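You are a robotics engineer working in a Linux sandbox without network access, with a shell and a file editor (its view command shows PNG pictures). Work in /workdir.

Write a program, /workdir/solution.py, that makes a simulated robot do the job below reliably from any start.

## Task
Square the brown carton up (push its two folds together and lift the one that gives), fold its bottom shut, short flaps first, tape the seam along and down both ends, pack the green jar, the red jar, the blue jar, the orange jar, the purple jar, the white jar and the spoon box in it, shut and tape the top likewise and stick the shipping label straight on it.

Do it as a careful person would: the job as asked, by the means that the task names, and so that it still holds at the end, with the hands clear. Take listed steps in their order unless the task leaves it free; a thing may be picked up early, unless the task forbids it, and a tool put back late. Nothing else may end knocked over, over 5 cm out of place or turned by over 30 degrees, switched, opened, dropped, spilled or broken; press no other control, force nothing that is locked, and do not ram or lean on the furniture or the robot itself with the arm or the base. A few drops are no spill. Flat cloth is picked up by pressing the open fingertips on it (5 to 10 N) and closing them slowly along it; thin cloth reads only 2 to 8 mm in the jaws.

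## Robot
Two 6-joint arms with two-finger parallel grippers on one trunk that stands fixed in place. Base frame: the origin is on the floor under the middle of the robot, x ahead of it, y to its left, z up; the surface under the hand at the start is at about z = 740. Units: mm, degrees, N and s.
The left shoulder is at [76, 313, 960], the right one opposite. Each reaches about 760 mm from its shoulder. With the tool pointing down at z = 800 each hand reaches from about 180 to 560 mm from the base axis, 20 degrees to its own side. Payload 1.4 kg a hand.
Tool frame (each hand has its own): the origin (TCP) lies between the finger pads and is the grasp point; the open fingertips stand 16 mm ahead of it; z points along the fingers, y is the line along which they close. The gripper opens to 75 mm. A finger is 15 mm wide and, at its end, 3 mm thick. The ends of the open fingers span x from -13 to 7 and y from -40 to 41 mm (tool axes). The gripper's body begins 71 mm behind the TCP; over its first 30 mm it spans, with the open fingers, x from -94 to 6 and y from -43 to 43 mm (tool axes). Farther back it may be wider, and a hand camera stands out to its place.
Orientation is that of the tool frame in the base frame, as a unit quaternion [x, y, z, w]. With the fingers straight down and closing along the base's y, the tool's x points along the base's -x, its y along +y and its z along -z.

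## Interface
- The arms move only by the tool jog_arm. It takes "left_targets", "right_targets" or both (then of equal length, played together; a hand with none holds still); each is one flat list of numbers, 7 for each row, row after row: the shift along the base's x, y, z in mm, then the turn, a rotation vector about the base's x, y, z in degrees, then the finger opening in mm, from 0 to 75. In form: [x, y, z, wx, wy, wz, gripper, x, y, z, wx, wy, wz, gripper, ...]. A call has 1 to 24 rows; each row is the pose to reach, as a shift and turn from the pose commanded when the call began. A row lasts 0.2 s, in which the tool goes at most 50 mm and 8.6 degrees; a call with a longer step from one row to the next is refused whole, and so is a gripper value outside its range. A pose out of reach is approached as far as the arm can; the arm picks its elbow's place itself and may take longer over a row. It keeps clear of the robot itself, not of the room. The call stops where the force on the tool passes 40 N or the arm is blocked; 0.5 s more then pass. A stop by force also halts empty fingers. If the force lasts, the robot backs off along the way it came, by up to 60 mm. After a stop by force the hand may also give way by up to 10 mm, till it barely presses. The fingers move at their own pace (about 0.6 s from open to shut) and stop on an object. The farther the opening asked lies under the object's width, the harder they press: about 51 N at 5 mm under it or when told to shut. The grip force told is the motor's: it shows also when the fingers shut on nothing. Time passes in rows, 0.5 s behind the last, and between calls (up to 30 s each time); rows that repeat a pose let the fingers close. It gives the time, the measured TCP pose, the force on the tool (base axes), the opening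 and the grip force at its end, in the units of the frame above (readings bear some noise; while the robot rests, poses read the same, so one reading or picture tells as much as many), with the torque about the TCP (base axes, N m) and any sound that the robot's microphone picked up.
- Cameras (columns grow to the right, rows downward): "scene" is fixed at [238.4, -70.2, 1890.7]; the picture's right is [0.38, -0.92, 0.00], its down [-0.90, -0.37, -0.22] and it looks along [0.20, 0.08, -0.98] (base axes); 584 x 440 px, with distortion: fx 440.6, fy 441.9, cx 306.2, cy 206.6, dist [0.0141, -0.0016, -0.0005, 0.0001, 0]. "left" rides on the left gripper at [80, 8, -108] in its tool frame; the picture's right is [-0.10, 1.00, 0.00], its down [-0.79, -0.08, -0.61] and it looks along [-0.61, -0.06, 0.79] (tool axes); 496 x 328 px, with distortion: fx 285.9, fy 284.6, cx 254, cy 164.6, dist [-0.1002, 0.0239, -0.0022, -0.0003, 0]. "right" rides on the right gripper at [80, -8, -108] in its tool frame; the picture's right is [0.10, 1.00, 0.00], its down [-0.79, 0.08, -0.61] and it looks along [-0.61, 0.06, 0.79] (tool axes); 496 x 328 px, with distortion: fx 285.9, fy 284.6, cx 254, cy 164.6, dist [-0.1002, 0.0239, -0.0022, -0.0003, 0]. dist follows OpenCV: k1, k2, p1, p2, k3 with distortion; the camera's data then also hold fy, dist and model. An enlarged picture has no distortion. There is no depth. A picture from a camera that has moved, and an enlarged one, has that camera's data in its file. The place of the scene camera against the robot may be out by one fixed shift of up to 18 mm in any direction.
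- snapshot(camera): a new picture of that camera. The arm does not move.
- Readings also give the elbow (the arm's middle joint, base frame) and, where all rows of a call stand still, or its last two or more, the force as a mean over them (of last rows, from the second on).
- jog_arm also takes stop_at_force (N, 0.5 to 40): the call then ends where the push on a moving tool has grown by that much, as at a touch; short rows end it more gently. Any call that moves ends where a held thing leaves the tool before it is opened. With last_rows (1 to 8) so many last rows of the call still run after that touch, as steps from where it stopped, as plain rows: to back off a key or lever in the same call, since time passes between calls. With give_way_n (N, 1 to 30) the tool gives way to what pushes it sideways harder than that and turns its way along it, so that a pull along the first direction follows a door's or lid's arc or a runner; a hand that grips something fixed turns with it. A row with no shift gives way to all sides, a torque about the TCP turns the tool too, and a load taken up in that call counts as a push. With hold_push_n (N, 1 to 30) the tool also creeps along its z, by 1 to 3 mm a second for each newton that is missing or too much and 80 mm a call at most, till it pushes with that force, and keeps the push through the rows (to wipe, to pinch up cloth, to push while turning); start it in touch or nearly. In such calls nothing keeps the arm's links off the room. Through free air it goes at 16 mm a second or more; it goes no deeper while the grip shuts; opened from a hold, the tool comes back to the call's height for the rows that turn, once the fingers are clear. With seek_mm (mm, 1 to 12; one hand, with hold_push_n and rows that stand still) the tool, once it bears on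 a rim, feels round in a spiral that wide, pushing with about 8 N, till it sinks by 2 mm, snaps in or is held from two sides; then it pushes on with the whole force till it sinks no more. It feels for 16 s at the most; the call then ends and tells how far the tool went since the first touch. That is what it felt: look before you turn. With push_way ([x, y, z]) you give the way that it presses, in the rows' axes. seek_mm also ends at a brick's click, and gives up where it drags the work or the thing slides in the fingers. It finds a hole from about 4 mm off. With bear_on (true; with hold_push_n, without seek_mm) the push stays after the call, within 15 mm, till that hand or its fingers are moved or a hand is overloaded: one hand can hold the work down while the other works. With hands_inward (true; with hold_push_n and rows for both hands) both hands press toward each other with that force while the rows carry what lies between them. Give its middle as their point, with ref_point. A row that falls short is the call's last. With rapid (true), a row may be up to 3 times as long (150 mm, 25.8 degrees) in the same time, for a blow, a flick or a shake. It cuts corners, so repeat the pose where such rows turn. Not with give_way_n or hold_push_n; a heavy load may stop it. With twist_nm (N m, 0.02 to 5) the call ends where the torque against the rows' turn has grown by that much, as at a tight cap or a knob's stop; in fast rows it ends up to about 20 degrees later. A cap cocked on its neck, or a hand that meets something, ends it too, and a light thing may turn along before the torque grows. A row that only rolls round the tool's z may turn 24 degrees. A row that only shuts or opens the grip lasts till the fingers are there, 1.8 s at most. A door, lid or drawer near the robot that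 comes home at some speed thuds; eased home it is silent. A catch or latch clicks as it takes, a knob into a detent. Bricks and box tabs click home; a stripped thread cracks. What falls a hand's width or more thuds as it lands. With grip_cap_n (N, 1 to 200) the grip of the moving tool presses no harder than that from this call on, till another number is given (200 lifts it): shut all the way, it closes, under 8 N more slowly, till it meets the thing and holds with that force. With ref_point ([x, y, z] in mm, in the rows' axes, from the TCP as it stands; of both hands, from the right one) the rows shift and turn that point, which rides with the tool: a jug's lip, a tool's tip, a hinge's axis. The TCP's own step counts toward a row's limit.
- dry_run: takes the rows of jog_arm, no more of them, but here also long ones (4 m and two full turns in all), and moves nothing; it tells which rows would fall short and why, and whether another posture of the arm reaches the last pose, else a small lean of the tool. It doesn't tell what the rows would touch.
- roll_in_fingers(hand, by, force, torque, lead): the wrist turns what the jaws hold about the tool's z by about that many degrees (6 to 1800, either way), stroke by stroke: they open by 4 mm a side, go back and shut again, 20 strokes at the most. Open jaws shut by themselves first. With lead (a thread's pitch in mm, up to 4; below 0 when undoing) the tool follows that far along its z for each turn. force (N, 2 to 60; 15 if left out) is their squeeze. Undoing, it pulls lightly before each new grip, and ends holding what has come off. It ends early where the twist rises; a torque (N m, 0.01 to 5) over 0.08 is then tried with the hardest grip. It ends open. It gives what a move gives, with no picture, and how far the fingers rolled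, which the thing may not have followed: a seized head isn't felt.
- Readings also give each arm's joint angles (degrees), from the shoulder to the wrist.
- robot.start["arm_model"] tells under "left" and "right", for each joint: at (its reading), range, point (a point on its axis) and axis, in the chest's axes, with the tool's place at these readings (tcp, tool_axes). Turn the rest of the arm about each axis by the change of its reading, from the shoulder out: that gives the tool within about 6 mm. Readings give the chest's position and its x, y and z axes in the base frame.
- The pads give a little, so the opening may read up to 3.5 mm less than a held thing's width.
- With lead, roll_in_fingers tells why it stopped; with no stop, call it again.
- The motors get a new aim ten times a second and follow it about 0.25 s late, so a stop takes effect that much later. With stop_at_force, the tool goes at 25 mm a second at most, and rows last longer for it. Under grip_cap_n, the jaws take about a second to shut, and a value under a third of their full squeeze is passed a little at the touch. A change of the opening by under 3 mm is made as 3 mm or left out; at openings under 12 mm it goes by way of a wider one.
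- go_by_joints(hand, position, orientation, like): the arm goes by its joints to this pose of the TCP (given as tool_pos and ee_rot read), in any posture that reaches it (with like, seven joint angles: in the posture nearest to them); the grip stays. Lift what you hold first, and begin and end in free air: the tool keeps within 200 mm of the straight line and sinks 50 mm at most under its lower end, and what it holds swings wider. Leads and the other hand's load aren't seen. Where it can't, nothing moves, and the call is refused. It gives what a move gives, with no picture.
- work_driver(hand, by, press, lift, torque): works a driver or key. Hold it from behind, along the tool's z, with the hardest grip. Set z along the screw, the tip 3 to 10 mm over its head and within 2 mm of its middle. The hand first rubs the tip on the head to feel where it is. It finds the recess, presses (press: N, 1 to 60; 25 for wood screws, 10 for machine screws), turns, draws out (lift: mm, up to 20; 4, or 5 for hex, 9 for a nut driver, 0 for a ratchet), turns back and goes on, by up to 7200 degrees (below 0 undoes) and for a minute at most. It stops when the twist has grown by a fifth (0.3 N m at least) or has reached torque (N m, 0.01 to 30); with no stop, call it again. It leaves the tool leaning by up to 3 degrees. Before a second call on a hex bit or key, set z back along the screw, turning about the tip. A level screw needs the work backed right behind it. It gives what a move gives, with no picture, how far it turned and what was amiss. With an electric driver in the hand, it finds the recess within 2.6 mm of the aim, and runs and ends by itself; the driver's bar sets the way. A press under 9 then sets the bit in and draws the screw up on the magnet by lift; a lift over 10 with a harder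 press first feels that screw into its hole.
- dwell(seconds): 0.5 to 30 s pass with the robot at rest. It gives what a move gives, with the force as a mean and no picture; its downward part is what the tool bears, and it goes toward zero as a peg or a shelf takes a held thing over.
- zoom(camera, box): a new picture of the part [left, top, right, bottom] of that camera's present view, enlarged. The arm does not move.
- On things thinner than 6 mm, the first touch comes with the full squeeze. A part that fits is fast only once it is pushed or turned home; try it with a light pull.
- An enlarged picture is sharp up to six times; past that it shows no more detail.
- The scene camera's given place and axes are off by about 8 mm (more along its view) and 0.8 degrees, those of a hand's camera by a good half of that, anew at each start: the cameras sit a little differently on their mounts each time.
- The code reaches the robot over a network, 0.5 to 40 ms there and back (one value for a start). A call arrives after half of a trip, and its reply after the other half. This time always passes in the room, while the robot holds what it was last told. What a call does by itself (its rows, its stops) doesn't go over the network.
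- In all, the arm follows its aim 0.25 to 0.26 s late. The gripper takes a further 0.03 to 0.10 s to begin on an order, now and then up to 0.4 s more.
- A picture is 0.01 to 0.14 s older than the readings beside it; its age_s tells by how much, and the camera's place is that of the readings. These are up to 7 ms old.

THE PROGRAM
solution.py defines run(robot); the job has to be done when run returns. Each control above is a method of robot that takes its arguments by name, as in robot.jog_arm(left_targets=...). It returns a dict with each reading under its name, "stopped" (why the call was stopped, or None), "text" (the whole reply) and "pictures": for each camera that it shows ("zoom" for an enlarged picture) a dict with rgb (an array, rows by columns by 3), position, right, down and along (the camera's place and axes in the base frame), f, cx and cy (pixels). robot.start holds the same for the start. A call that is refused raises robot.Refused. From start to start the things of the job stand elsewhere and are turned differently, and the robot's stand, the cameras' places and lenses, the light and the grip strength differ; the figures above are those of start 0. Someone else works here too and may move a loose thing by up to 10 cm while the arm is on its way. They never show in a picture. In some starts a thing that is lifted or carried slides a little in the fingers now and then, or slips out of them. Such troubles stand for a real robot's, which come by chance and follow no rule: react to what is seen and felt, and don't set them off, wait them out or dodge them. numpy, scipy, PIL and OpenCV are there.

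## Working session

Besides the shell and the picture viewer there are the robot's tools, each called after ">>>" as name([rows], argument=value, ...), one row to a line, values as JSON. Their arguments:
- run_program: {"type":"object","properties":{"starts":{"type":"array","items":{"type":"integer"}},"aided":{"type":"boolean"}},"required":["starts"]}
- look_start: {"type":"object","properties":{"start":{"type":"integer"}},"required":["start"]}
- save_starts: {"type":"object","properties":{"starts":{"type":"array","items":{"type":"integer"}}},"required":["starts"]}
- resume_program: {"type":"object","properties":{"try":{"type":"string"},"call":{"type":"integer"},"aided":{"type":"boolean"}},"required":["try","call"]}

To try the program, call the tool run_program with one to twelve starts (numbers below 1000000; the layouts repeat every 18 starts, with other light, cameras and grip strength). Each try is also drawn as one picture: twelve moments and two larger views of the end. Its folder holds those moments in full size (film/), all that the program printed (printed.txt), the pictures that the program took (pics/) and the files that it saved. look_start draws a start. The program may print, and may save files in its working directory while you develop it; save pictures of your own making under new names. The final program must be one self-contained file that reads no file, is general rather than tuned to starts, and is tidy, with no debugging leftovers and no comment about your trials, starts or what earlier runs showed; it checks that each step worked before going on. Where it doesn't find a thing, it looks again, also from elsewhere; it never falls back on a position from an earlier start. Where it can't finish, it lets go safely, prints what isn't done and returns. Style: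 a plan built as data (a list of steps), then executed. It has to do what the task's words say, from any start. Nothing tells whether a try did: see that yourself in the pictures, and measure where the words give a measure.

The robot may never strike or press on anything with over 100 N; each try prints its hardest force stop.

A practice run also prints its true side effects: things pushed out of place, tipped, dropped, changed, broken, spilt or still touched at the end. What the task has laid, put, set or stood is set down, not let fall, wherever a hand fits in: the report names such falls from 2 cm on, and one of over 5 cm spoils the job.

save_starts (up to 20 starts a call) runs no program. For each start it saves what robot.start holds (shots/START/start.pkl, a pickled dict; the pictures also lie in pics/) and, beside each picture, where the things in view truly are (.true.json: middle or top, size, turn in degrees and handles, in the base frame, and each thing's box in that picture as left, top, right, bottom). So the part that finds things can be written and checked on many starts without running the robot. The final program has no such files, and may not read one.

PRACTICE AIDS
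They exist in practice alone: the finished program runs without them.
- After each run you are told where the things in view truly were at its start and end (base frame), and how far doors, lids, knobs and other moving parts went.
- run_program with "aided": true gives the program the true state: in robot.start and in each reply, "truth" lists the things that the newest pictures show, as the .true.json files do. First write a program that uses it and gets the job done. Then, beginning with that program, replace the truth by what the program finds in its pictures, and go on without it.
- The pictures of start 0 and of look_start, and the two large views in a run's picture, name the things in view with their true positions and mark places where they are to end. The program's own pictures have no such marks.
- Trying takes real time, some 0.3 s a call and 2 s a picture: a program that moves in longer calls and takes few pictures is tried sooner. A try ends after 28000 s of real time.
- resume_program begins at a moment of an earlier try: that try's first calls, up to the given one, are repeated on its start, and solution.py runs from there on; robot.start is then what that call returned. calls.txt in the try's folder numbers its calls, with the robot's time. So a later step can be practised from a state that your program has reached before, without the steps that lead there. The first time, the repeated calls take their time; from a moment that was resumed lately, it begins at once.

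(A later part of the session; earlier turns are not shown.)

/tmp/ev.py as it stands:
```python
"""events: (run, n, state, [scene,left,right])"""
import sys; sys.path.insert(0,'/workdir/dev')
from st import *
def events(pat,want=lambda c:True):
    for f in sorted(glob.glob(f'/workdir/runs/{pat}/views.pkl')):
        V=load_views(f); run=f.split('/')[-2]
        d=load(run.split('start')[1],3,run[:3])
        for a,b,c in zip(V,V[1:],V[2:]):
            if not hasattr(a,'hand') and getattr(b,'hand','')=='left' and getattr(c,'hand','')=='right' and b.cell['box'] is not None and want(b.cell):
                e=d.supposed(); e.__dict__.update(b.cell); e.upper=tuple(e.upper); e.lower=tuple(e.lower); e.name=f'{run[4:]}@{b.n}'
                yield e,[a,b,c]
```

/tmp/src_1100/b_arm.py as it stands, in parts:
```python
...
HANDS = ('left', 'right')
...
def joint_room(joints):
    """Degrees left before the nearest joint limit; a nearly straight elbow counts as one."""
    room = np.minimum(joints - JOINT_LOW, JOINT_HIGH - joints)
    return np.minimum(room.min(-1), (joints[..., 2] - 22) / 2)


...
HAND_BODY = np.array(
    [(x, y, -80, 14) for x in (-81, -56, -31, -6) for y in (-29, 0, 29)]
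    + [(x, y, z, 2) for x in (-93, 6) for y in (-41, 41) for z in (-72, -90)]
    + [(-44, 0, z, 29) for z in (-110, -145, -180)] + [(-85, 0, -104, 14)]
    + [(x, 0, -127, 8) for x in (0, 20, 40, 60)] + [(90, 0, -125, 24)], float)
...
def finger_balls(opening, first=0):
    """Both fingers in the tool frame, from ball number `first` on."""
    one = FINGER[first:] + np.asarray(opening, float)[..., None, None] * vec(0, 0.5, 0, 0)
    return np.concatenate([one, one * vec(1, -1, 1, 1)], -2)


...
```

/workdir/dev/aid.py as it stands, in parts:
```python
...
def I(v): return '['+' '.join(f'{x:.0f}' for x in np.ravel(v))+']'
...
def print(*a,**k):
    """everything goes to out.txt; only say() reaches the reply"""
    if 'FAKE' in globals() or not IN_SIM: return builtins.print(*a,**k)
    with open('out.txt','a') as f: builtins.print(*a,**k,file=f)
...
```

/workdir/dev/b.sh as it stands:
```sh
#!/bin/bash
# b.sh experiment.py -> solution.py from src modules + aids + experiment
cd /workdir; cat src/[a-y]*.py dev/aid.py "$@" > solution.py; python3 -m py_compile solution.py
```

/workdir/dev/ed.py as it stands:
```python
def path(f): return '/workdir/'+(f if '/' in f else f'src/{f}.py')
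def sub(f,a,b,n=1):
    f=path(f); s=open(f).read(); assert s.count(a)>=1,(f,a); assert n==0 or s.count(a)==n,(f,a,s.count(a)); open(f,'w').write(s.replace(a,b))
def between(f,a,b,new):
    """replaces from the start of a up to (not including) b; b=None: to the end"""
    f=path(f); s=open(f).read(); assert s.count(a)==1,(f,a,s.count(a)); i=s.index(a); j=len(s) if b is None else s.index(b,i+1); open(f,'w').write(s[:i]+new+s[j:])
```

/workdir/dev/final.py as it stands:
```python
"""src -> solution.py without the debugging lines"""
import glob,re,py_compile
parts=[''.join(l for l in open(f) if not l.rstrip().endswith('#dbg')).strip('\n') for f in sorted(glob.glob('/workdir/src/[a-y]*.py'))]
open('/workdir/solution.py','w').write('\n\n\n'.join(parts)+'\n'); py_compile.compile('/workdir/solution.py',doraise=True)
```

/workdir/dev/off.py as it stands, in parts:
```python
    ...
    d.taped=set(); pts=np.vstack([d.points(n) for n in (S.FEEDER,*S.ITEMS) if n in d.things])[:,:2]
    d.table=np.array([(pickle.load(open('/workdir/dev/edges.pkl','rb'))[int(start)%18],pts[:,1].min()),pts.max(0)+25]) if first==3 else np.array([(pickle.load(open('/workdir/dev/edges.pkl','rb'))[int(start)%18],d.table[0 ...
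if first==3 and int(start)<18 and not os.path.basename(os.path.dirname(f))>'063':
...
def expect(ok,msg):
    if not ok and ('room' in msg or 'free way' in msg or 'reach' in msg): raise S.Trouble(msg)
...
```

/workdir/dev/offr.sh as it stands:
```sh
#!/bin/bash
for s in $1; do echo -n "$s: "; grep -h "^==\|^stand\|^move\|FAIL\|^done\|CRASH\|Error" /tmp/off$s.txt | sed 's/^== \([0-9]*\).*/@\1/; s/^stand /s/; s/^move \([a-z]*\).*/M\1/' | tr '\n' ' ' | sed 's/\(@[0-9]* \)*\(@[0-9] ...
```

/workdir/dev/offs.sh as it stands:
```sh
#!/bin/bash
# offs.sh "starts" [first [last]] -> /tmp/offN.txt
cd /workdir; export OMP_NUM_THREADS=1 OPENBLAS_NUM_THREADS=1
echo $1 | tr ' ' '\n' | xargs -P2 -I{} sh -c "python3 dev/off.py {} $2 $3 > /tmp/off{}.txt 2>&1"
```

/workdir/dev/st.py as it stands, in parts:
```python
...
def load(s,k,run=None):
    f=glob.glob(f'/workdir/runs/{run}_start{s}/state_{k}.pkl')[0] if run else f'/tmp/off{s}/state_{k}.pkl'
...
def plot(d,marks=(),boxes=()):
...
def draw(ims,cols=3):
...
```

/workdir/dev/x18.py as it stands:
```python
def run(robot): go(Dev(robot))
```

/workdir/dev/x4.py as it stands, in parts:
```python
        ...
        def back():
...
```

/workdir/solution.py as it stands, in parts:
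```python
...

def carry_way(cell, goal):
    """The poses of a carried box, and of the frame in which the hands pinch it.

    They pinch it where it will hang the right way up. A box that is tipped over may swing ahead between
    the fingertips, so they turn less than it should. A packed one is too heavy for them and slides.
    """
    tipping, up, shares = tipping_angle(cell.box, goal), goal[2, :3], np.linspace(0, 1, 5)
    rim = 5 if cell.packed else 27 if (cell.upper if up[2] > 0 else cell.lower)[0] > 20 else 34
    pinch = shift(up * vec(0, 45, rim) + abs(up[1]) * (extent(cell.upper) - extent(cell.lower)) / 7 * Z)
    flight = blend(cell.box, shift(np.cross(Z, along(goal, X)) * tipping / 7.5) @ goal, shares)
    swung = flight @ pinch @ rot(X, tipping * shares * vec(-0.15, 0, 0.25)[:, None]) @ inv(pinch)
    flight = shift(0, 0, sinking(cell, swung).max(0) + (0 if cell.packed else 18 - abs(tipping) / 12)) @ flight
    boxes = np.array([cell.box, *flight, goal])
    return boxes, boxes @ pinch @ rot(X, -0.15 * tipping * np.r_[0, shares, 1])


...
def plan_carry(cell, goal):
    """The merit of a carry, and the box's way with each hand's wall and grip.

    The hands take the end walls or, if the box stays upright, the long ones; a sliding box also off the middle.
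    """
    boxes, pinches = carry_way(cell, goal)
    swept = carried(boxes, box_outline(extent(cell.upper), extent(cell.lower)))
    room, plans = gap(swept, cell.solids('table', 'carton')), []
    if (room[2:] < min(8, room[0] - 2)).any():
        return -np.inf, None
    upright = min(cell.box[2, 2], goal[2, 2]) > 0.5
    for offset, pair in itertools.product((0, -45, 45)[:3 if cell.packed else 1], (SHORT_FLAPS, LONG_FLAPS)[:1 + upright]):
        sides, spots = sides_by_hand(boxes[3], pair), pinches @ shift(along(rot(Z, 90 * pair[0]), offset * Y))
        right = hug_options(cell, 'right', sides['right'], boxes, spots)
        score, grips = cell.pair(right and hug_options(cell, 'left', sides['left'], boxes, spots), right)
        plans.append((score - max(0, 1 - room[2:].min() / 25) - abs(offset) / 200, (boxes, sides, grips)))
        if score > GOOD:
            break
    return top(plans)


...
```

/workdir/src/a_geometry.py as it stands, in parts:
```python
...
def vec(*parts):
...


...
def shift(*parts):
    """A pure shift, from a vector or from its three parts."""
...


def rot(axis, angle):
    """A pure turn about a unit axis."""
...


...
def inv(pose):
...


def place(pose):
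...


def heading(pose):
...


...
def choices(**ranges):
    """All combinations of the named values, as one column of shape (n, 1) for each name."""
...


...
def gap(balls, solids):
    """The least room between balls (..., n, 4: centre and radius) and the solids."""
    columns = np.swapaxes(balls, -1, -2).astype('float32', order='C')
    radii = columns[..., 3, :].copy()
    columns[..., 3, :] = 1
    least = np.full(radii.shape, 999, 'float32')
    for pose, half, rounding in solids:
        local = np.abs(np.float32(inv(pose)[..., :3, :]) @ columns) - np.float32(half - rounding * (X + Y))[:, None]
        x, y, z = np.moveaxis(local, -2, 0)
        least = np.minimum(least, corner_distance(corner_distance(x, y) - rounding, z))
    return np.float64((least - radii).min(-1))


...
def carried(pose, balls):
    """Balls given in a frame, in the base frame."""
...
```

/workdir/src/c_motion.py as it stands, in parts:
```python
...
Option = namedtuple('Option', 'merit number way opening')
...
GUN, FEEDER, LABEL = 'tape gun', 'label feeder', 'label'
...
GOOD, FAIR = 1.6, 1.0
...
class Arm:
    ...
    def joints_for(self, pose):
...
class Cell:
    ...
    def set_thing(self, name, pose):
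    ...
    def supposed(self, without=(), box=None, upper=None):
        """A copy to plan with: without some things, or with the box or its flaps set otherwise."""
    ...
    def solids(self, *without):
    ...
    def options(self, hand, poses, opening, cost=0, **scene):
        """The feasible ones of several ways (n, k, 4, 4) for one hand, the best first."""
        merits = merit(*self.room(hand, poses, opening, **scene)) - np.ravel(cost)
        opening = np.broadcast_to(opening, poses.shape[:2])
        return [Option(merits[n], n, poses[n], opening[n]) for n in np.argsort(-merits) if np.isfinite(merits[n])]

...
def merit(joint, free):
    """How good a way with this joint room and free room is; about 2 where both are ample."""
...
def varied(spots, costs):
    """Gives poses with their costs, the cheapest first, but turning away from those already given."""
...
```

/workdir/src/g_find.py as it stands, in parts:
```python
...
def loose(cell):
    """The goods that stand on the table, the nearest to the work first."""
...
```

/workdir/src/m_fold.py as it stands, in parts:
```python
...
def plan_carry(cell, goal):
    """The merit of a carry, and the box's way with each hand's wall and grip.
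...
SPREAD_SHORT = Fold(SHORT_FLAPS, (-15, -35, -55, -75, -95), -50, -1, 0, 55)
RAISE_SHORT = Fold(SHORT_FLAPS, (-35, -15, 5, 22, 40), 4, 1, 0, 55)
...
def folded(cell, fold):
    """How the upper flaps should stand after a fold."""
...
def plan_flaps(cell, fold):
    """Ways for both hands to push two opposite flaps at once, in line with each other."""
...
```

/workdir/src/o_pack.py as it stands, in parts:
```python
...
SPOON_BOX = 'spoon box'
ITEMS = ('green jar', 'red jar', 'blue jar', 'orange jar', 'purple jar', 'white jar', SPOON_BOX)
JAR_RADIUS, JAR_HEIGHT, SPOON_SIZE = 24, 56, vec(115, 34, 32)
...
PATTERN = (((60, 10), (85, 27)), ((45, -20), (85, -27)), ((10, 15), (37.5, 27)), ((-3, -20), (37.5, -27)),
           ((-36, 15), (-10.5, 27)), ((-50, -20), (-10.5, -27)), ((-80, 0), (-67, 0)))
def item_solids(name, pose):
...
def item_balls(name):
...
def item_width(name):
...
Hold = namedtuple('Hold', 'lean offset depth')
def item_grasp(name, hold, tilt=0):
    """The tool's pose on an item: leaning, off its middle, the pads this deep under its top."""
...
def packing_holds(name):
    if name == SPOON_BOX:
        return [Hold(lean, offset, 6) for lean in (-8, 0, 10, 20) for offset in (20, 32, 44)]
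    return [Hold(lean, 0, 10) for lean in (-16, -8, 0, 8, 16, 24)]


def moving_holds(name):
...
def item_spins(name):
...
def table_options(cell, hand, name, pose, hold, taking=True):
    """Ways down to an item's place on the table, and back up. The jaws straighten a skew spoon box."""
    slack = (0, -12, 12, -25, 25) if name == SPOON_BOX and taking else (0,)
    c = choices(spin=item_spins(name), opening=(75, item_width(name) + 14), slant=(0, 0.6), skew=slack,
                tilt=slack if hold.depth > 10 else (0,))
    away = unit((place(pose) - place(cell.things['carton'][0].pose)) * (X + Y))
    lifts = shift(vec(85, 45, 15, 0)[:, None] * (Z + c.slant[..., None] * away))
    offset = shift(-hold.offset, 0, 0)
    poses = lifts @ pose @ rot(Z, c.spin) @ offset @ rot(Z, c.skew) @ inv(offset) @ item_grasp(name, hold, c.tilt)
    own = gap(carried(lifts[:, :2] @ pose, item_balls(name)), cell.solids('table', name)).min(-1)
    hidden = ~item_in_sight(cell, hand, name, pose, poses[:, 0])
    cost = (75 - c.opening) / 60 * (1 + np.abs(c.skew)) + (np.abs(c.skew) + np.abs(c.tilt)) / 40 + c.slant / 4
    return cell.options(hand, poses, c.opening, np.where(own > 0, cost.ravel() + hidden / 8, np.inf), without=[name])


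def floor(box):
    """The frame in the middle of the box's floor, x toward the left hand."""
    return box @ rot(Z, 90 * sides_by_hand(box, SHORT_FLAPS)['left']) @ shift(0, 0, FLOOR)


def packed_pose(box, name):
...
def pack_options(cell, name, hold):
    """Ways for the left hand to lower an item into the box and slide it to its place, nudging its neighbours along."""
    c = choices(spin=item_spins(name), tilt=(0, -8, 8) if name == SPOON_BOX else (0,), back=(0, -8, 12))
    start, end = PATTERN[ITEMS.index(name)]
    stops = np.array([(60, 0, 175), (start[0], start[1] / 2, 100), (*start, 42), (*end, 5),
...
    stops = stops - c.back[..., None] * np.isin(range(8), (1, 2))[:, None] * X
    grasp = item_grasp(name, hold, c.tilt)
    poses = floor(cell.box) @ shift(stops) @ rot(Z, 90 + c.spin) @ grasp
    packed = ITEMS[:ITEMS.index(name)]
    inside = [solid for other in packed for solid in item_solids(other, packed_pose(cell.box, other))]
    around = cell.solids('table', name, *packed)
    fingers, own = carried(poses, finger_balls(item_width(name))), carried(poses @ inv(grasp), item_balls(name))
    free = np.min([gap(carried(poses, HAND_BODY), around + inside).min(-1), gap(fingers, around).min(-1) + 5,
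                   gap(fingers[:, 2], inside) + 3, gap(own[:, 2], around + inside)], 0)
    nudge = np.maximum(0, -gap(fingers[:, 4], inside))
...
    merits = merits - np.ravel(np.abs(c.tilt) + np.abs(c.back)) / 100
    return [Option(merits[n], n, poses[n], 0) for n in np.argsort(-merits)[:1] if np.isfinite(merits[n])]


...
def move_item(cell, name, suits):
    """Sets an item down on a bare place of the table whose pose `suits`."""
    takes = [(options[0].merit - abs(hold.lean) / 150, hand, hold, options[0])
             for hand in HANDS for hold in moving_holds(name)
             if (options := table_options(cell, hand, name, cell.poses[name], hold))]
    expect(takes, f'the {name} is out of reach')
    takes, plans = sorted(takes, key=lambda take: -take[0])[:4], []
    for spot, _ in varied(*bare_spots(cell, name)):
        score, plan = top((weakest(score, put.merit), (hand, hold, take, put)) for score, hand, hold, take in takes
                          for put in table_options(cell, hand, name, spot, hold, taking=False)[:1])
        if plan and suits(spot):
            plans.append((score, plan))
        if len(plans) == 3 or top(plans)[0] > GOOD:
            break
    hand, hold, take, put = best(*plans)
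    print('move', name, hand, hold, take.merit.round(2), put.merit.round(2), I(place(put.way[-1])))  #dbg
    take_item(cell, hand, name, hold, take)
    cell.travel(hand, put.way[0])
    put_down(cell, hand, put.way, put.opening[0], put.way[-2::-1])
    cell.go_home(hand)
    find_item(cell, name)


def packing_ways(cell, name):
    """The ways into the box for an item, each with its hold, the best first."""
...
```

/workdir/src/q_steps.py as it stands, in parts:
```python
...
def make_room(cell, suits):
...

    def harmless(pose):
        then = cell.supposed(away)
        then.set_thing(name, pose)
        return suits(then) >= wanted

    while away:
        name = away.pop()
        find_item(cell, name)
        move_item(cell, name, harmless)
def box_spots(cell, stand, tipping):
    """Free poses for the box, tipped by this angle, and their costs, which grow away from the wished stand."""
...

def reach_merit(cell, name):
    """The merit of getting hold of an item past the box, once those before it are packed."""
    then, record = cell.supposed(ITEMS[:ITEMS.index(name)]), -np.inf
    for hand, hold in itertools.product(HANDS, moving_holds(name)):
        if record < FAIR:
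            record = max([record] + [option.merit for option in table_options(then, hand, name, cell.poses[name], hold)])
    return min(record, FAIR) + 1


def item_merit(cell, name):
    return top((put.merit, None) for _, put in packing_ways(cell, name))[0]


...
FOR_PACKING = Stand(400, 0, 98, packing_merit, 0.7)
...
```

```bash
cd /workdir; tail -3 /tmp/off33.txt | cut -c1-200; cat > /tmp/t1.py <<'EOF'
from ev import *
draw([plot(load(33,8)),plot(load(33,9)),plot(load(33,11)),plot(load(16,8)),plot(load(16,9)),plot(load(16,15))])
for s,k in ((33,11),(16,15)):
    d=load(s,k); n=ITEMS[k-9]; print(I(place(d.box)),I(heading(d.box)),d.table.ravel(),I(place(d.poses[n])))
    puts=packing_ways(d,n); print([(tuple(ho),round(p.merit,2)) for ho,p in puts])
    print([(hand[0],tuple(hold)[:2],round(o[0].merit,2)) for hand in HANDS for hold in moving_holds(n) if (o:=table_options(d,hand,n,d.poses[n],hold))])
d=load(16,15); n=SPOON_BOX; d=d.supposed(box=shift(430,0,789)@rot(Z,98))
for lean in (-8,0,10,20,30):
  for offset in (20,44):
    hold=Hold(lean,offset,6); start,end=PATTERN[-1]
    stops=np.array([(60,0,175),(start[0],0,100),(*start,42),(*end,5),(*end,30),(end[0],0,90),(60,0,150)])
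    for spin in (0,180):
        poses=floor(d.box)@shift(stops)@rot(Z,90+spin)@item_grasp(n,hold); J=d.arms['left'].joints_for(poses)
        print(lean,offset,spin,'J',I(joint_room(J)),'body',I(gap(carried(poses,HAND_BODY),d.solids('table',n))),end=' | ' if spin==0 else '\n')
EOF
cd /tmp; python3 t1.py | sed 's/np.float64//g'
```

```text
   at expect:33 < best:721 < move_item:2438 < pack_item:2465 < pack:2822 < attempt:2906 [437]
FAILED 11 pack the blue jar ['there is no room for the hands']
memory 139 cpu 175
[400 60 789] [90] [ 304.  -585.7  765.9  315. ] [355 -300 740]
[((8, 0, 10), (1.52)), ((0, 0, 10), (0.99)), ((16, 0, 10), (0.95))]
[('l', (52, 0), (2.16)), ('l', (58, 0), (2.13)), ('l', (63, 0), (1.41)), ('r', (0, 0), (2.23)), ('r', (15, 0), (2.23)), ('r', (-15, 0), (2.23)), ('r', (30, 0), (2.23)), ('r', (42, 0), (2.23)), ('r', (52, 0), (2.21)), ('r', (58, 0), (2.16)), ('r', (63, 0), (1.41))]
[460 60 789] [98] [ 346.  -542.6  817.   313.7] [660 225 740]
[]
[('l', (0, 0), (0.39)), ('l', (0, -35), (0.58)), ('l', (0, 35), (0.89)), ('l', (15, 0), (1.28)), ('l', (15, -35), (0.18)), ('l', (15, 35), (1.54)), ('l', (-15, 0), (0.72)), ('l', (-15, 35), (0.48)), ('l', (30, 0), (1.53)), ('l', (30, -35), (1.54)), ('l', (30, 35), (1.48)), ('l', (45, 0), (1.54)), ('l', (45, -35), (1.83)), ('l', (45, 35), (1.03))]
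-8 20 0 J [-10 1 1 0 0 0 -10] body [100 25 -11 -13 -13 15 75] | -8 20 180 J [-9 -165 -148 -132 -138 -154 -1] body [100 25 -11 -13 -13 15 75]
-8 44 0 J [-12 -1 -1 -2 -2 -2 -12] body [103 32 6 4 5 23 79] | -8 44 180 J [-2 -152 -135 -120 -125 -141 4] body [103 32 6 4 5 23 79]
0 20 0 J [-12 -124 -1 -2 -2 -2 -12] body [113 39 -0 -4 -3 30 88] | 0 20 180 J [4 -145 -127 -111 -117 -134 10] body [113 39 0 -4 -3 30 88]
0 44 0 J [-14 -134 -116 -4 -4 -123 -14] body [118 48 23 -1 20 40 94] | 0 44 180 J [7 -134 -116 8 6 -123 13] body [118 48 23 -1 20 40 94]
10 20 0 J [-15 -151 -133 -116 -122 -140 -15] body [119 52 15 -4 12 45 96] | 10 20 180 J [16 -121 4 13 11 3 22] body [119 52 15 -4 12 45 96]
10 44 0 J [-17 -163 -145 -129 -134 -152 -17] body [114 41 6 -0 6 31 89] | 10 44 180 J [18 2 11 17 16 10 24] body [114 41 6 -0 6 31 89]
20 20 0 J [-26 -179 -162 -146 -151 -169 -19] body [112 41 14 -2 7 33 87] | 20 20 180 J [27 9 15 21 19 15 31] body [112 41 14 -2 7 33 87]
20 44 0 J [-156 -193 -176 -160 -165 -182 -146] body [109 35 -7 -7 -7 25 84] | 20 44 180 J [28 14 19 24 23 18 34] body [109 35 -7 -7 -7 25 84]
30 20 0 J [-172 -209 -193 -178 -183 -199 -161] body [103 29 -1 -1 -1 20 78] | 30 20 180 J [34 18 22 26 25 22 37] body [103 29 -1 -1 -1 20 78]
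30 44 0 J [-186 -225 -209 -193 -198 -214 -176] body [103 29 -10 -19 -10 19 78] | 30 44 180 J [36 21 25 29 28 24 39] body [103 29 -10 -19 -10 19 78]
```

View /workdir/pics/m.png

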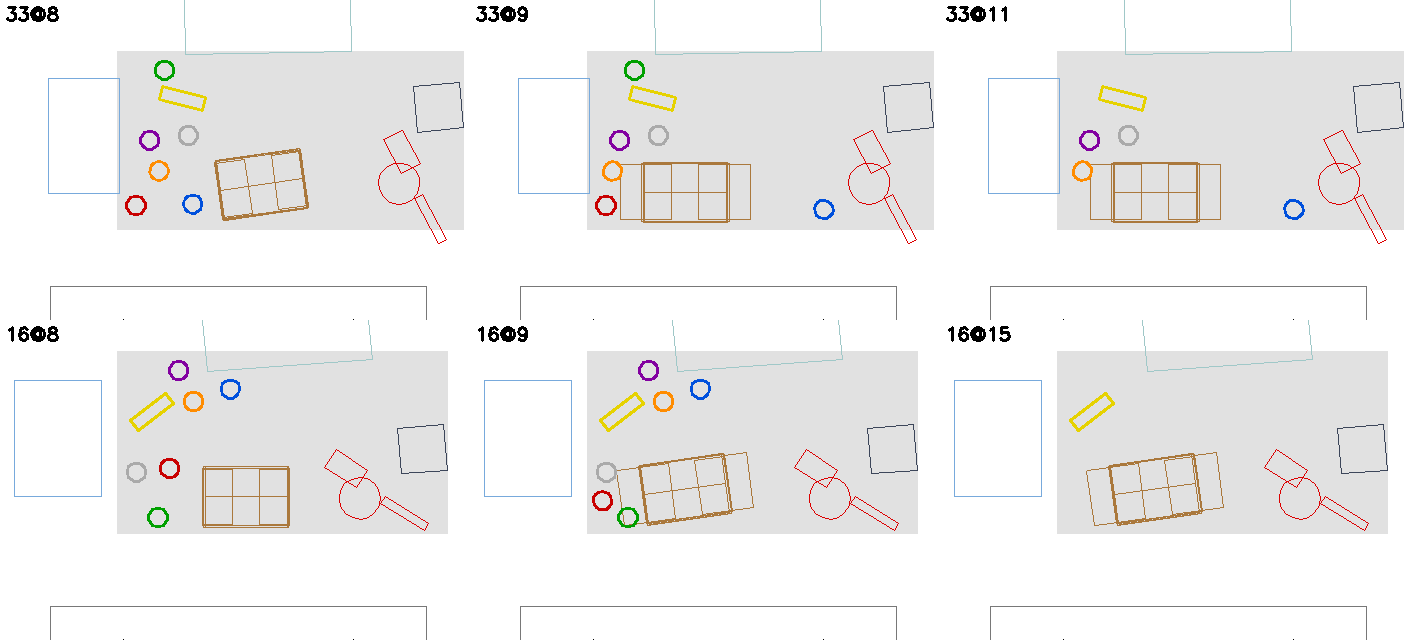

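```bash
cd /workdir; cat > /tmp/e.py <<'EOF'
import sys; sys.path.insert(0,'/workdir/dev')
from ed import *
sub('o_pack',"[Hold(lean, offset, 6) for lean in (-8, 0, 10, 20) for offset in (20, 32, 44)]","[Hold(lean, offset, 4) for lean in (-8, 0, 8, 16) for offset in (20, 32, 44)]")
sub('o_pack',"(*end, 3 * (name == SPOON_BOX))","(*end, 5 * (name == SPOON_BOX))")
sub('o_pack',"gap(carried(poses, HAND_BODY), around + inside).min(-1), gap","gap(carried(poses, HAND_BODY), around + inside).min(-1) + 3, gap")
between('o_pack',"    takes = [(options[0].merit - abs","    for spot, _ in varied","""    takes, plans = [], []
    for hand in HANDS:
        takes += sorted(((take.merit - abs(hold.lean) / 150, hand, hold, take) for hold in moving_holds(name)
                         for take in table_options(cell, hand, name, cell.poses[name], hold)[:1]), reverse=True)[:3]
    expect(takes, f'the {name} is out of reach')
""")
sub('q_steps',"[option.merit for option in table_options(then, hand, name, cell.poses[name], hold)])","[option.merit - (hand == 'right') * 1.6\n                                     for option in table_options(then, hand, name, cell.poses[name], hold)])")
EOF
python3 /tmp/e.py; dev/b.sh dev/x18.py; timeout 570 dev/offs.sh "33 16 0 32 17 6" 7 17;  dev/offr.sh "33 16 0 32 17 6"
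```

```text
33: @7 s1.0 1.0 s1.47 s1.0 1.85 s1.0 1.0 s1.0 1.0 s1.8 @8 Mblue s-inf @9 s-inf s-inf FAILED 9 pack the green jar ['there is no room for the carton'] 
 129 cpu 98
16: @7 s1.0 1.0 s2.12 s1.0 2.05 s1.0 1.0 s1.0 1.0 s1.94 @8 Mred s0.35 @9 Mgreen @11 Mblue @12 Morange @13 Mpurple @14 Mwhite @15 Mspoon @16 done [] 
 129 cpu 93
0: @7 s1.0 1.0 s2.19 s1.0 2.15 s1.0 1.77 @9 Mgreen @11 Mblue @12 Morange @13 Mpurple @15 Mspoon @16 done [] 
 127 cpu 25
32: @7 s1.0 1.0 s2.13 s1.0 2.14 s1.0 1.58 @9 Mgreen @11 Mblue @12 Morange @14 Mwhite @15 Mspoon @16 done [] 
 129 cpu 29
17: @7 s1.0 1.0 s2.05 s1.0 2.0 s1.0 1.7 @16 done [] 
 130 cpu 19
6: @7 s1.0 1.0 s1.91 s1.0 1.68 s1.0 1.53 @15 Mspoon @16 done [] 
 129 cpu 20
```

```bash
cd /workdir; grep -A4 "== 8" /tmp/off33.txt | cut -c1-200; cat > /tmp/t1.py <<'EOF'
from ev import *
draw([plot(load(33,8)),plot(load(33,9)),plot(load(16,9))])
d=load(33,9); print([(n[0],round(reach_merit(d,n),1)) for n in ITEMS])
d=load(33,8); d=d.supposed(upper=folded(d,SPREAD_SHORT))
print(I(place(d.box)),I(heading(d.box)),[(n[0],round(reach_merit(d,n),1)) for n in ITEMS])
d=d.supposed(loose(d)+[GUN])
for yaw in (82,98,115):
    print(yaw)
    for x in (380,420,460):
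        print(x,*['/'.join('%4.1f'%max(-1,item_merit(d.supposed(box=shift(x,y,789)@rot(Z,yaw)),n)) for n in (ITEMS[1],ITEMS[4],ITEMS[5],ITEMS[6])) for y in (-80,-40,0,40)],sep='  ')
EOF
cd /tmp; python3 t1.py | sed 's/np.float64//g'
```

```text
== 8 spread the short top flaps [call 351 t=651 real 45 cpu 45 mem 129]
move blue jar left Hold(lean=42, offset=0, depth=11.0) 2.18 2.13 [601 246 791]
item check above True [0. 0. 0.]
stand -inf -inf
carry [400 60 789] [90] {'left': 0, 'right': 2} [np.float64(2.21), np.float64(2.23)]
[('g', -inf), ('r', 2.0), ('b', 2.0), ('o', -inf), ('p', 2.0), ('w', 2.0), ('s', 2.0)]
[420 -60 789] [98] [('g', 2.0), ('r', 2.0), ('b', 2.0), ('o', 2.0), ('p', 2.0), ('w', 2.0), ('s', 2.0)]
82
380   1.7/ 1.7/ 1.3/ 1.0   1.8/ 1.8/ 1.7/ 1.2   1.8/ 1.9/ 1.7/ 1.2   1.8/ 1.9/ 1.7/ 1.3
420   0.7/ 0.7/-1.0/-0.5   1.5/ 1.5/ 1.3/ 1.1   1.7/ 1.6/ 1.6/ 1.2   1.7/ 1.7/ 1.7/ 1.2
460  -1.0/-1.0/-1.0/-1.0  -1.0/ 1.0/-1.0/ 0.6  -1.0/ 1.2/ 0.3/ 1.1   0.5/ 1.4/ 1.2/ 1.2
98
380   1.8/ 1.7/ 1.5/ 0.2   1.8/ 1.8/ 1.7/ 1.1   1.8/ 1.8/ 1.8/ 1.8   1.8/ 1.8/ 1.8/ 2.0
420   1.8/ 1.3/-1.0/-1.0   1.8/ 1.7/ 1.5/ 0.8   1.8/ 1.7/ 1.7/ 1.1   1.8/ 1.8/ 1.8/ 1.5
460   0.9/-1.0/-1.0/-1.0   1.7/ 1.2/-1.0/-1.0   1.8/ 1.7/ 1.2/ 1.0   1.8/ 1.7/ 1.7/ 1.1
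115
380   1.8/ 1.7/ 1.6/-1.0   1.8/ 1.7/ 1.7/ 1.7   1.8/ 1.8/ 1.8/ 1.9   1.8/ 1.8/ 1.8/ 2.0
420   1.8/ 1.4/-1.0/-1.0   1.8/ 1.7/ 1.6/-1.0   1.8/ 1.7/ 1.7/ 1.0   1.8/ 1.8/ 1.8/ 1.8
460   1.7/-1.0/-1.0/-1.0   1.8/ 1.3/-1.0/-1.0   1.8/ 1.7/ 1.5/-1.0   1.8/ 1.7/ 1.7/ 1.0
```

View /workdir/pics/m.png

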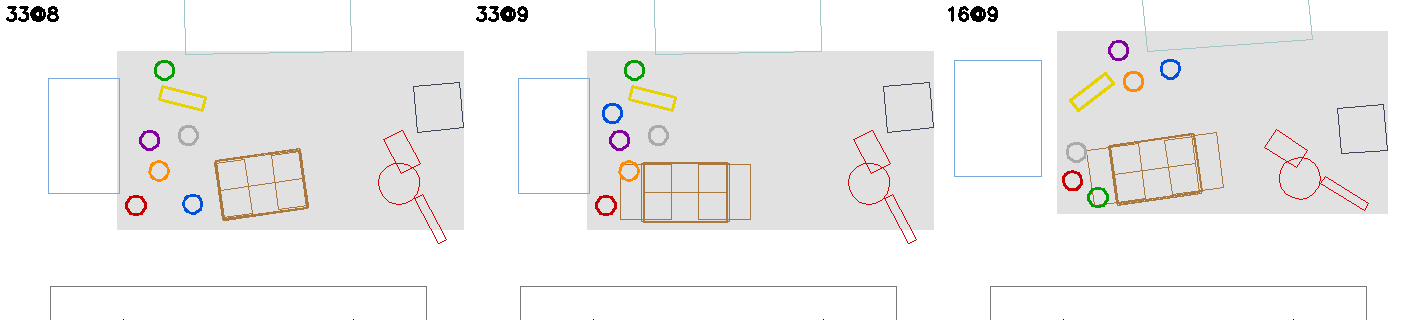

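```bash
cd /workdir; cat > /tmp/t1.py <<'EOF'
from ev import *
for s in (33,16):
  d=load(s,8); spots,costs=box_spots(d,FOR_PACKING,0); print(len(spots),d.table.ravel())
  for sp,c in itertools.islice(varied(spots,costs),14):
    e=d.supposed(box=sp); f=e.supposed(upper=folded(e,SPREAD_SHORT))
    print(I(place(sp)[:2]),I(heading(sp)),round(c,2),'puts',vec(*[item_merit(f,n) for n in ITEMS[1::2]+ITEMS[-1:]]),'reach',min(reach_merit(f,n) for n in ITEMS),'flaps',vec(plan_flaps(e,SPREAD_SHORT)[0],plan_flaps(f,RAISE_SHORT)[0]),'carry',round(plan_carry(d,sp)[0],1))
EOF
cd /tmp; python3 t1.py | sed 's/np.float64//g'
```

```text
454 [ 304.  -585.7  765.9  315. ]
[420 -60] [98] 0.16 puts [ 1.8 -inf  0.3 -inf] reach 2.0 flaps [2.  1.9] carry 2.2
[460 -40] [114] 0.26 puts [ 1.8 -inf -inf -inf] reach 2.0 flaps [2.  1.9] carry 2.2
[480 -60] [90] 0.26 puts [-inf -inf -inf -inf] reach 2.0 flaps [1.9 1.9] carry 2.2
[400 -100] [90] 0.26 puts [ 1.7 -inf -inf -inf] reach 2.0 flaps [2.  1.9] carry 2.2
[460 -100] [106] 0.3 puts [ 0.8 -inf -inf -inf] reach 2.0 flaps [2.  1.9] carry 2.2
[440 -80] [74] 0.33 puts [-inf -inf -inf -inf] reach 2.0 flaps [2.  1.9] carry 2.2
[440 -80] [122] 0.33 puts [ 1.8 -inf -inf -inf] reach 2.0 flaps [2.  1.9] carry 2.2
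[520 -80] [98] 0.36 puts [-inf -inf -inf -inf] reach 2.0 flaps [1.9 1.9] carry 2.2
[420 -160] [98] 0.4 puts [-inf -inf -inf -inf] reach 2.0 flaps [1.9 1.9] carry 2.2
[480 -120] [82] 0.39 puts [-inf -inf -inf -inf] reach 2.0 flaps [1.9 1.9] carry 2.2
[520 -60] [74] 0.41 puts [-inf -inf -inf -inf] reach 2.0 flaps [1.9 1.9] carry 2.2
[440 -140] [114] 0.4 puts [-inf -inf -inf -inf] reach 2.0 flaps [2.  1.9] carry 2.2
[540 -80] [122] 0.47 puts [-inf -inf -inf -inf] reach 2.0 flaps [1.9 1.7] carry 2.2
[420 -140] [74] 0.43 puts [-inf -inf -inf -inf] reach 2.0 flaps [1.9 1.9] carry 2.2
302 [ 346.  -542.6  817.   313.7]
[440 -20] [90] 0.14 puts [ 1.8 -inf  1.5  1.1] reach 2.0 flaps [2.  1.9] carry 2.2
[460 -40] [106] 0.22 puts [ 1.8 -inf -inf -inf] reach 2.0 flaps [2.  1.9] carry 2.2
[500 -20] [98] 0.25 puts [ 1.1 -inf -inf -inf] reach 1.900231672228112 flaps [2.  1.9] carry 2.2
[480 -60] [82] 0.3 puts [-inf -inf -inf -inf] reach 2.0 flaps [1.9 1.9] carry 2.2
[460 0] [74] 0.3 puts [-inf -inf -inf  1.2] reach 1.900231672228112 flaps [2.  1.9] carry 2.2
[500 -40] [122] 0.36 puts [ 1.7 -inf -inf -inf] reach 2.0 flaps [2.  1.8] carry 2.1
[540 -60] [90] 0.39 puts [-inf -inf -inf -inf] reach 1.8085780391104362 flaps [1.9 1.9] carry 2.2
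[540 -20] [114] 0.39 puts [-inf -inf -inf -inf] reach 1.7115029200918817 flaps [1.9 1.8] carry 2.1
[440 -60] [90] 0.2 puts [ 1.7 -inf -inf -0.3] reach 2.0 flaps [2.  1.9] carry 2.2
[520 -20] [74] 0.39 puts [-inf -inf -inf -inf] reach -inf flaps [1.9 1.9] carry 2.2
[480 -60] [114] 0.3 puts [ 1.7 -inf -inf -inf] reach 2.0 flaps [2.  1.9] carry 2.2
[540 0] [90] 0.42 puts [-inf -inf -inf -inf] reach -inf flaps [1.9 1.9] carry 2.2
[460 -80] [98] 0.38 puts [ 1.4 -inf -inf -inf] reach 2.0 flaps [2.  1.9] carry 2.2
[480 0] [82] 0.29 puts [-inf -inf -inf  1.1] reach 1.900231672228112 flaps [1.9 1.9] carry 2.2
```

```bash
cd /workdir; cat > /tmp/t1.py <<'EOF'
from ev import *
d=load(33,8); cell=d.supposed(loose(d),box=shift(420,-60,789)@rot(Z,98)); cell=cell.supposed(upper=folded(cell,SPREAD_SHORT))
for name in ('orange jar','white jar'):
  R=[]
  for lean in (-16,-8,0,8,16,24,32):
    hold=Hold(lean,0,10)
    c = choices(spin=item_spins(name), tilt=(0,-12,12), back=(0, -8, 12))
    start, end = PATTERN[ITEMS.index(name)]
    stops = np.array([(60, 0, 175), (start[0], start[1] / 2, 100), (*start, 42), (*end, 5),(*end, 0), (*end, 30), (end[0], 0, 90), (60, 0, 150)])
    stops = stops - c.back[..., None] * np.isin(range(8), (1, 2))[:, None] * X
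    grasp = item_grasp(name, hold, c.tilt)
    poses = floor(cell.box) @ shift(stops) @ rot(Z, 90 + c.spin) @ grasp
    packed = ITEMS[:ITEMS.index(name)]
    inside = [solid for other in packed for solid in item_solids(other, packed_pose(cell.box, other))]
    around = cell.solids('table', name, *packed)
    fingers, own = carried(poses, finger_balls(item_width(name))), carried(poses @ inv(grasp), item_balls(name))
    J=joint_room(cell.arms['left'].joints_for(poses)); B=gap(carried(poses, HAND_BODY), around + inside)+3; F=gap(fingers, around)+5; FI=gap(fingers[:, 2], inside) + 3; O=gap(own[:, 2], around + inside)
    for n in range(len(poses)): R.append((min(J[n].min()-3,B[n].min(),F[n].min(),FI[n],O[n]),lean,c.spin[n,0],c.tilt[n,0],c.back[n,0],I(J[n]),I(B[n]),I(F[n]),round(FI[n]),round(O[n])))
  print(name)
  for t in (False,True):
    for r in sorted([r for r in R if (r[3]!=0)==t],reverse=True)[:9:3]: print(round(r[0],1),*r[1:])
EOF
cd /tmp; python3 t1.py | sed 's/np.float64//g'
```

```text
orange jar
-0.9 16 75.0 0.0 -8.0 [3 5 11 20 20 18 18 10] [138 63 9 1 -1 2 57 113] [74 34 10 3 3 3 39 59] 27 11
-2.9 32 90.0 0.0 -8.0 [26 25 27 32 32 31 31 29] [129 55 5 -1 -3 -2 50 105] [74 34 12 5 5 5 39 59] 29 11
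-3.3 24 60.0 0.0 -8.0 [2 8 13 21 21 19 19 9] [132 49 1 -3 -3 -3 50 107] [76 32 6 -1 -1 -1 37 61] 26 11
10.6 8 75.0 12.0 -8.0 [15 14 18 26 26 24 24 21] [130 63 19 19 15 22 50 106] [73 39 21 19 19 19 25 59] 23 11
8.5 8 60.0 12.0 0.0 [17 15 19 28 28 26 26 23] [132 63 9 9 9 11 50 108] [74 35 9 16 16 16 21 59] 26 15
7.1 16 45.0 12.0 0.0 [16 18 22 29 29 28 28 22] [137 63 9 8 7 12 57 113] [76 41 8 15 15 15 27 62] 26 15
white jar
0.6 24 90.0 0.0 -8.0 [20 4 10 19 19 18 18 23] [135 60 15 8 5 8 57 111] [74 35 12 5 5 5 40 59] 28 10
-4.9 32 165.0 0.0 -8.0 [27 15 18 26 26 25 24 30] [118 51 14 -5 -5 2 43 96] [86 50 18 -2 -2 4 41 72] 39 10
-6.3 24 105.0 0.0 0.0 [22 5 11 21 22 20 20 25] [133 64 23 -1 -1 12 51 108] [74 36 8 -6 -6 -3 38 59] 36 15
9.3 24 105.0 12.0 0.0 [27 13 17 26 26 25 24 30] [121 50 23 13 9 30 37 96] [72 39 23 13 13 15 26 59] 33 15
4.9 16 75.0 12.0 -8.0 [23 8 13 22 22 20 20 26] [128 63 26 17 17 18 49 104] [73 41 22 16 16 16 28 59] 23 10
3.4 24 75.0 12.0 -8.0 [27 17 20 27 27 26 25 30] [124 60 17 7 3 14 48 100] [73 40 21 14 14 14 30 59] 23 10
```

```bash
cd /workdir; cat > /tmp/e.py <<'EOF'
import sys; sys.path.insert(0,'/workdir/dev')
from ed import *
between('o_pack',"    c = choices(spin=item_spins(name), tilt=(0, -8, 8)","    packed = ITEMS[","""    c = choices(spin=item_spins(name), tilt=(0, -9, 9), back=(0, -8, 12))
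    start, end = PATTERN[ITEMS.index(name)]
    stops = np.array([(60, 0, 175), (start[0], start[1] / 2, 100), (*start, 42), (*end, 5),
                      (*end, 3 * (name == SPOON_BOX)), (*end, 30), (end[0], 0, 90), (60, 0, 150)])
    stops = stops + vec(-c.back * np.isin(range(8), (1, 2)), 0, np.abs(c.tilt) / 3)
    poses = floor(cell.box) @ shift(stops) @ rot(Z, 90 + c.spin) @ item_grasp(name, hold, c.tilt)
""")
between('o_pack',"    fingers, own = carried(poses, finger_balls","    return [Option(merits[n]","""    fingers = carried(poses, finger_balls(item_width(name)))
    own = carried(poses @ inv(item_grasp(name, hold)), item_balls(name))
    free = np.min([gap(carried(poses, HAND_BODY), around + inside).min(-1) + 3, gap(fingers, around).min(-1) + 5,
                   gap(fingers[:, 2], inside) + 3, gap(own[:, 2], around + inside)], 0)
    nudge = np.maximum(0, -np.minimum(gap(fingers[:, 4], inside), 2 * gap(own[:, 4], inside)))
    merits = merit(joint_room(cell.arms['left'].joints_for(poses)).min(-1), 2 * free) - nudge / 20
    merits = merits - np.ravel(np.abs(c.tilt) / 25 + np.abs(c.back) / 100)
""")
sub('o_pack',"place(cell.things['carton'][0].pose)) * (X + Y))","WORK) * (X + Y))")
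between('q_steps','def reach_merit','def item_merit','')
sub('o_pack','def floor(box):','''def reach_merit(cell, name):
    """The merit of getting hold of an item once those before it are packed; the right hand would have to hand it on."""
    then, record = cell.supposed(ITEMS[:ITEMS.index(name)]), -np.inf
    for hand, hold in itertools.product(HANDS, moving_holds(name)):
        if record < FAIR:
            for option in table_options(then, hand, name, cell.poses[name], hold)[:1]:
                record = max(record, min(option.merit, FAIR) - (hand == 'right'))
    return record + 1


def floor(box):''')
sub('q_steps','''    def harmless(pose):
        then = cell.supposed(away)
        then.set_thing(name, pose)
        return suits(then) >= wanted
''','''    def harmless(pose):
        then, before = cell.supposed(away), cell.supposed(['carton'])
        after = before.supposed()
        for supposed in (then, after):
            supposed.set_thing(name, pose)
        return (all(reach_merit(after, other) >= min(1.5, reach_merit(before, other)) for other in loose(cell))
                and suits(then) >= wanted)
''')
EOF
python3 /tmp/e.py; dev/b.sh dev/x18.py; cat > /tmp/t1.py <<'EOF'
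from ev import *
d=load(33,9); n='green jar'; e=d.supposed(loose(d)); print(reach_merit(d,n),reach_merit(e,n),reach_merit(d.supposed(['carton']),n))
for sp,c in itertools.islice(varied(*box_spots(e,FOR_PACKING,0)),6):
    f=e.supposed(box=sp); print(I(place(sp)),I(heading(sp)),item_merit(f,n),reach_merit(f,n),plan_carry(e,sp)[0],plan_carry(d,sp)[0])
EOF
cd /tmp; python3 t1.py; cd /workdir;  timeout 570 dev/offs.sh "33 16 0 32" 7 17;  dev/offr.sh "33 16 0 32"
```

```text
-inf 2.0 -inf
[420 0 789] [98] 1.7742891077527791 2.0 -inf -inf
[400 -40 789] [90] 1.7637219186136597 2.0 -inf -inf
[400 60 789] [90] 1.763329111870694 2.0 -inf -inf
[440 40 789] [106] 1.7817481403039241 2.0 -inf -inf
[420 -60 789] [106] 1.7740931683455985 2.0 -inf -inf
[460 0 789] [82] -inf 2.0 -inf -inf
33: @7 s1.0 1.0 s1.47 s1.0 1.85 s1.0 1.39 @9 Mgreen @11 Mblue @15 s0.04 0.47 Mspoon @16 done [] 
 132 cpu 41
16: @7 s1.0 1.0 s2.12 s1.0 2.05 s1.0 1.49 @11 Mblue @12 Morange @13 Mpurple @15 Mspoon @16 done [] 
 131 cpu 22
0: @7 s1.0 1.0 s2.19 s1.0 2.15 s1.0 1.73 @9 Mgreen @11 Mblue @13 Mpurple @15 Mspoon @16 done [] 
 131 cpu 24
32: @7 s1.0 1.0 s2.13 s1.0 2.14 s1.0 1.62 @11 Mblue @12 Morange @14 Mwhite @15 Mspoon @16 done [] 
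 132 cpu 20
```

```bash
cd /workdir; cat > /tmp/e.py <<'EOF'
import sys; sys.path.insert(0,'/workdir/dev')
from ed import *
sub('m_fold','''def carry_way(cell, goal):''','''def slides(cell):
    """A packed box is too heavy to lift, and spread flaps leave no hold high enough on it."""
    return bool(cell.packed) or min(cell.upper) < -25


def carry_way(cell, goal):''')
sub('m_fold',"""so they turn less than it should. A packed one is too heavy for them and slides.
""","""so they turn less than it should.
""")
sub('m_fold',"rim = 5 if cell.packed else","rim = 5 if slides(cell) else")
sub('m_fold',"(0 if cell.packed else 18 -","(0 if slides(cell) else 18 -")
sub('m_fold',"[:3 if cell.packed else 1]","[:3 if slides(cell) else 1]")
EOF
python3 /tmp/e.py; dev/b.sh dev/x18.py; timeout 300 dev/offs.sh "33 16" 15;  dev/offr.sh "33 16"
```

```text
33: @15 s0.04 0.47 Mspoon @17 s1.51 1.51 @18 s1.63 @20 done [] 
 140 cpu 32
16: @15 Mspoon @17 s1.27 s1.44 1.44 @18 s-inf s1.71 s1.65 @20 done [] 
 140 cpu 34
```

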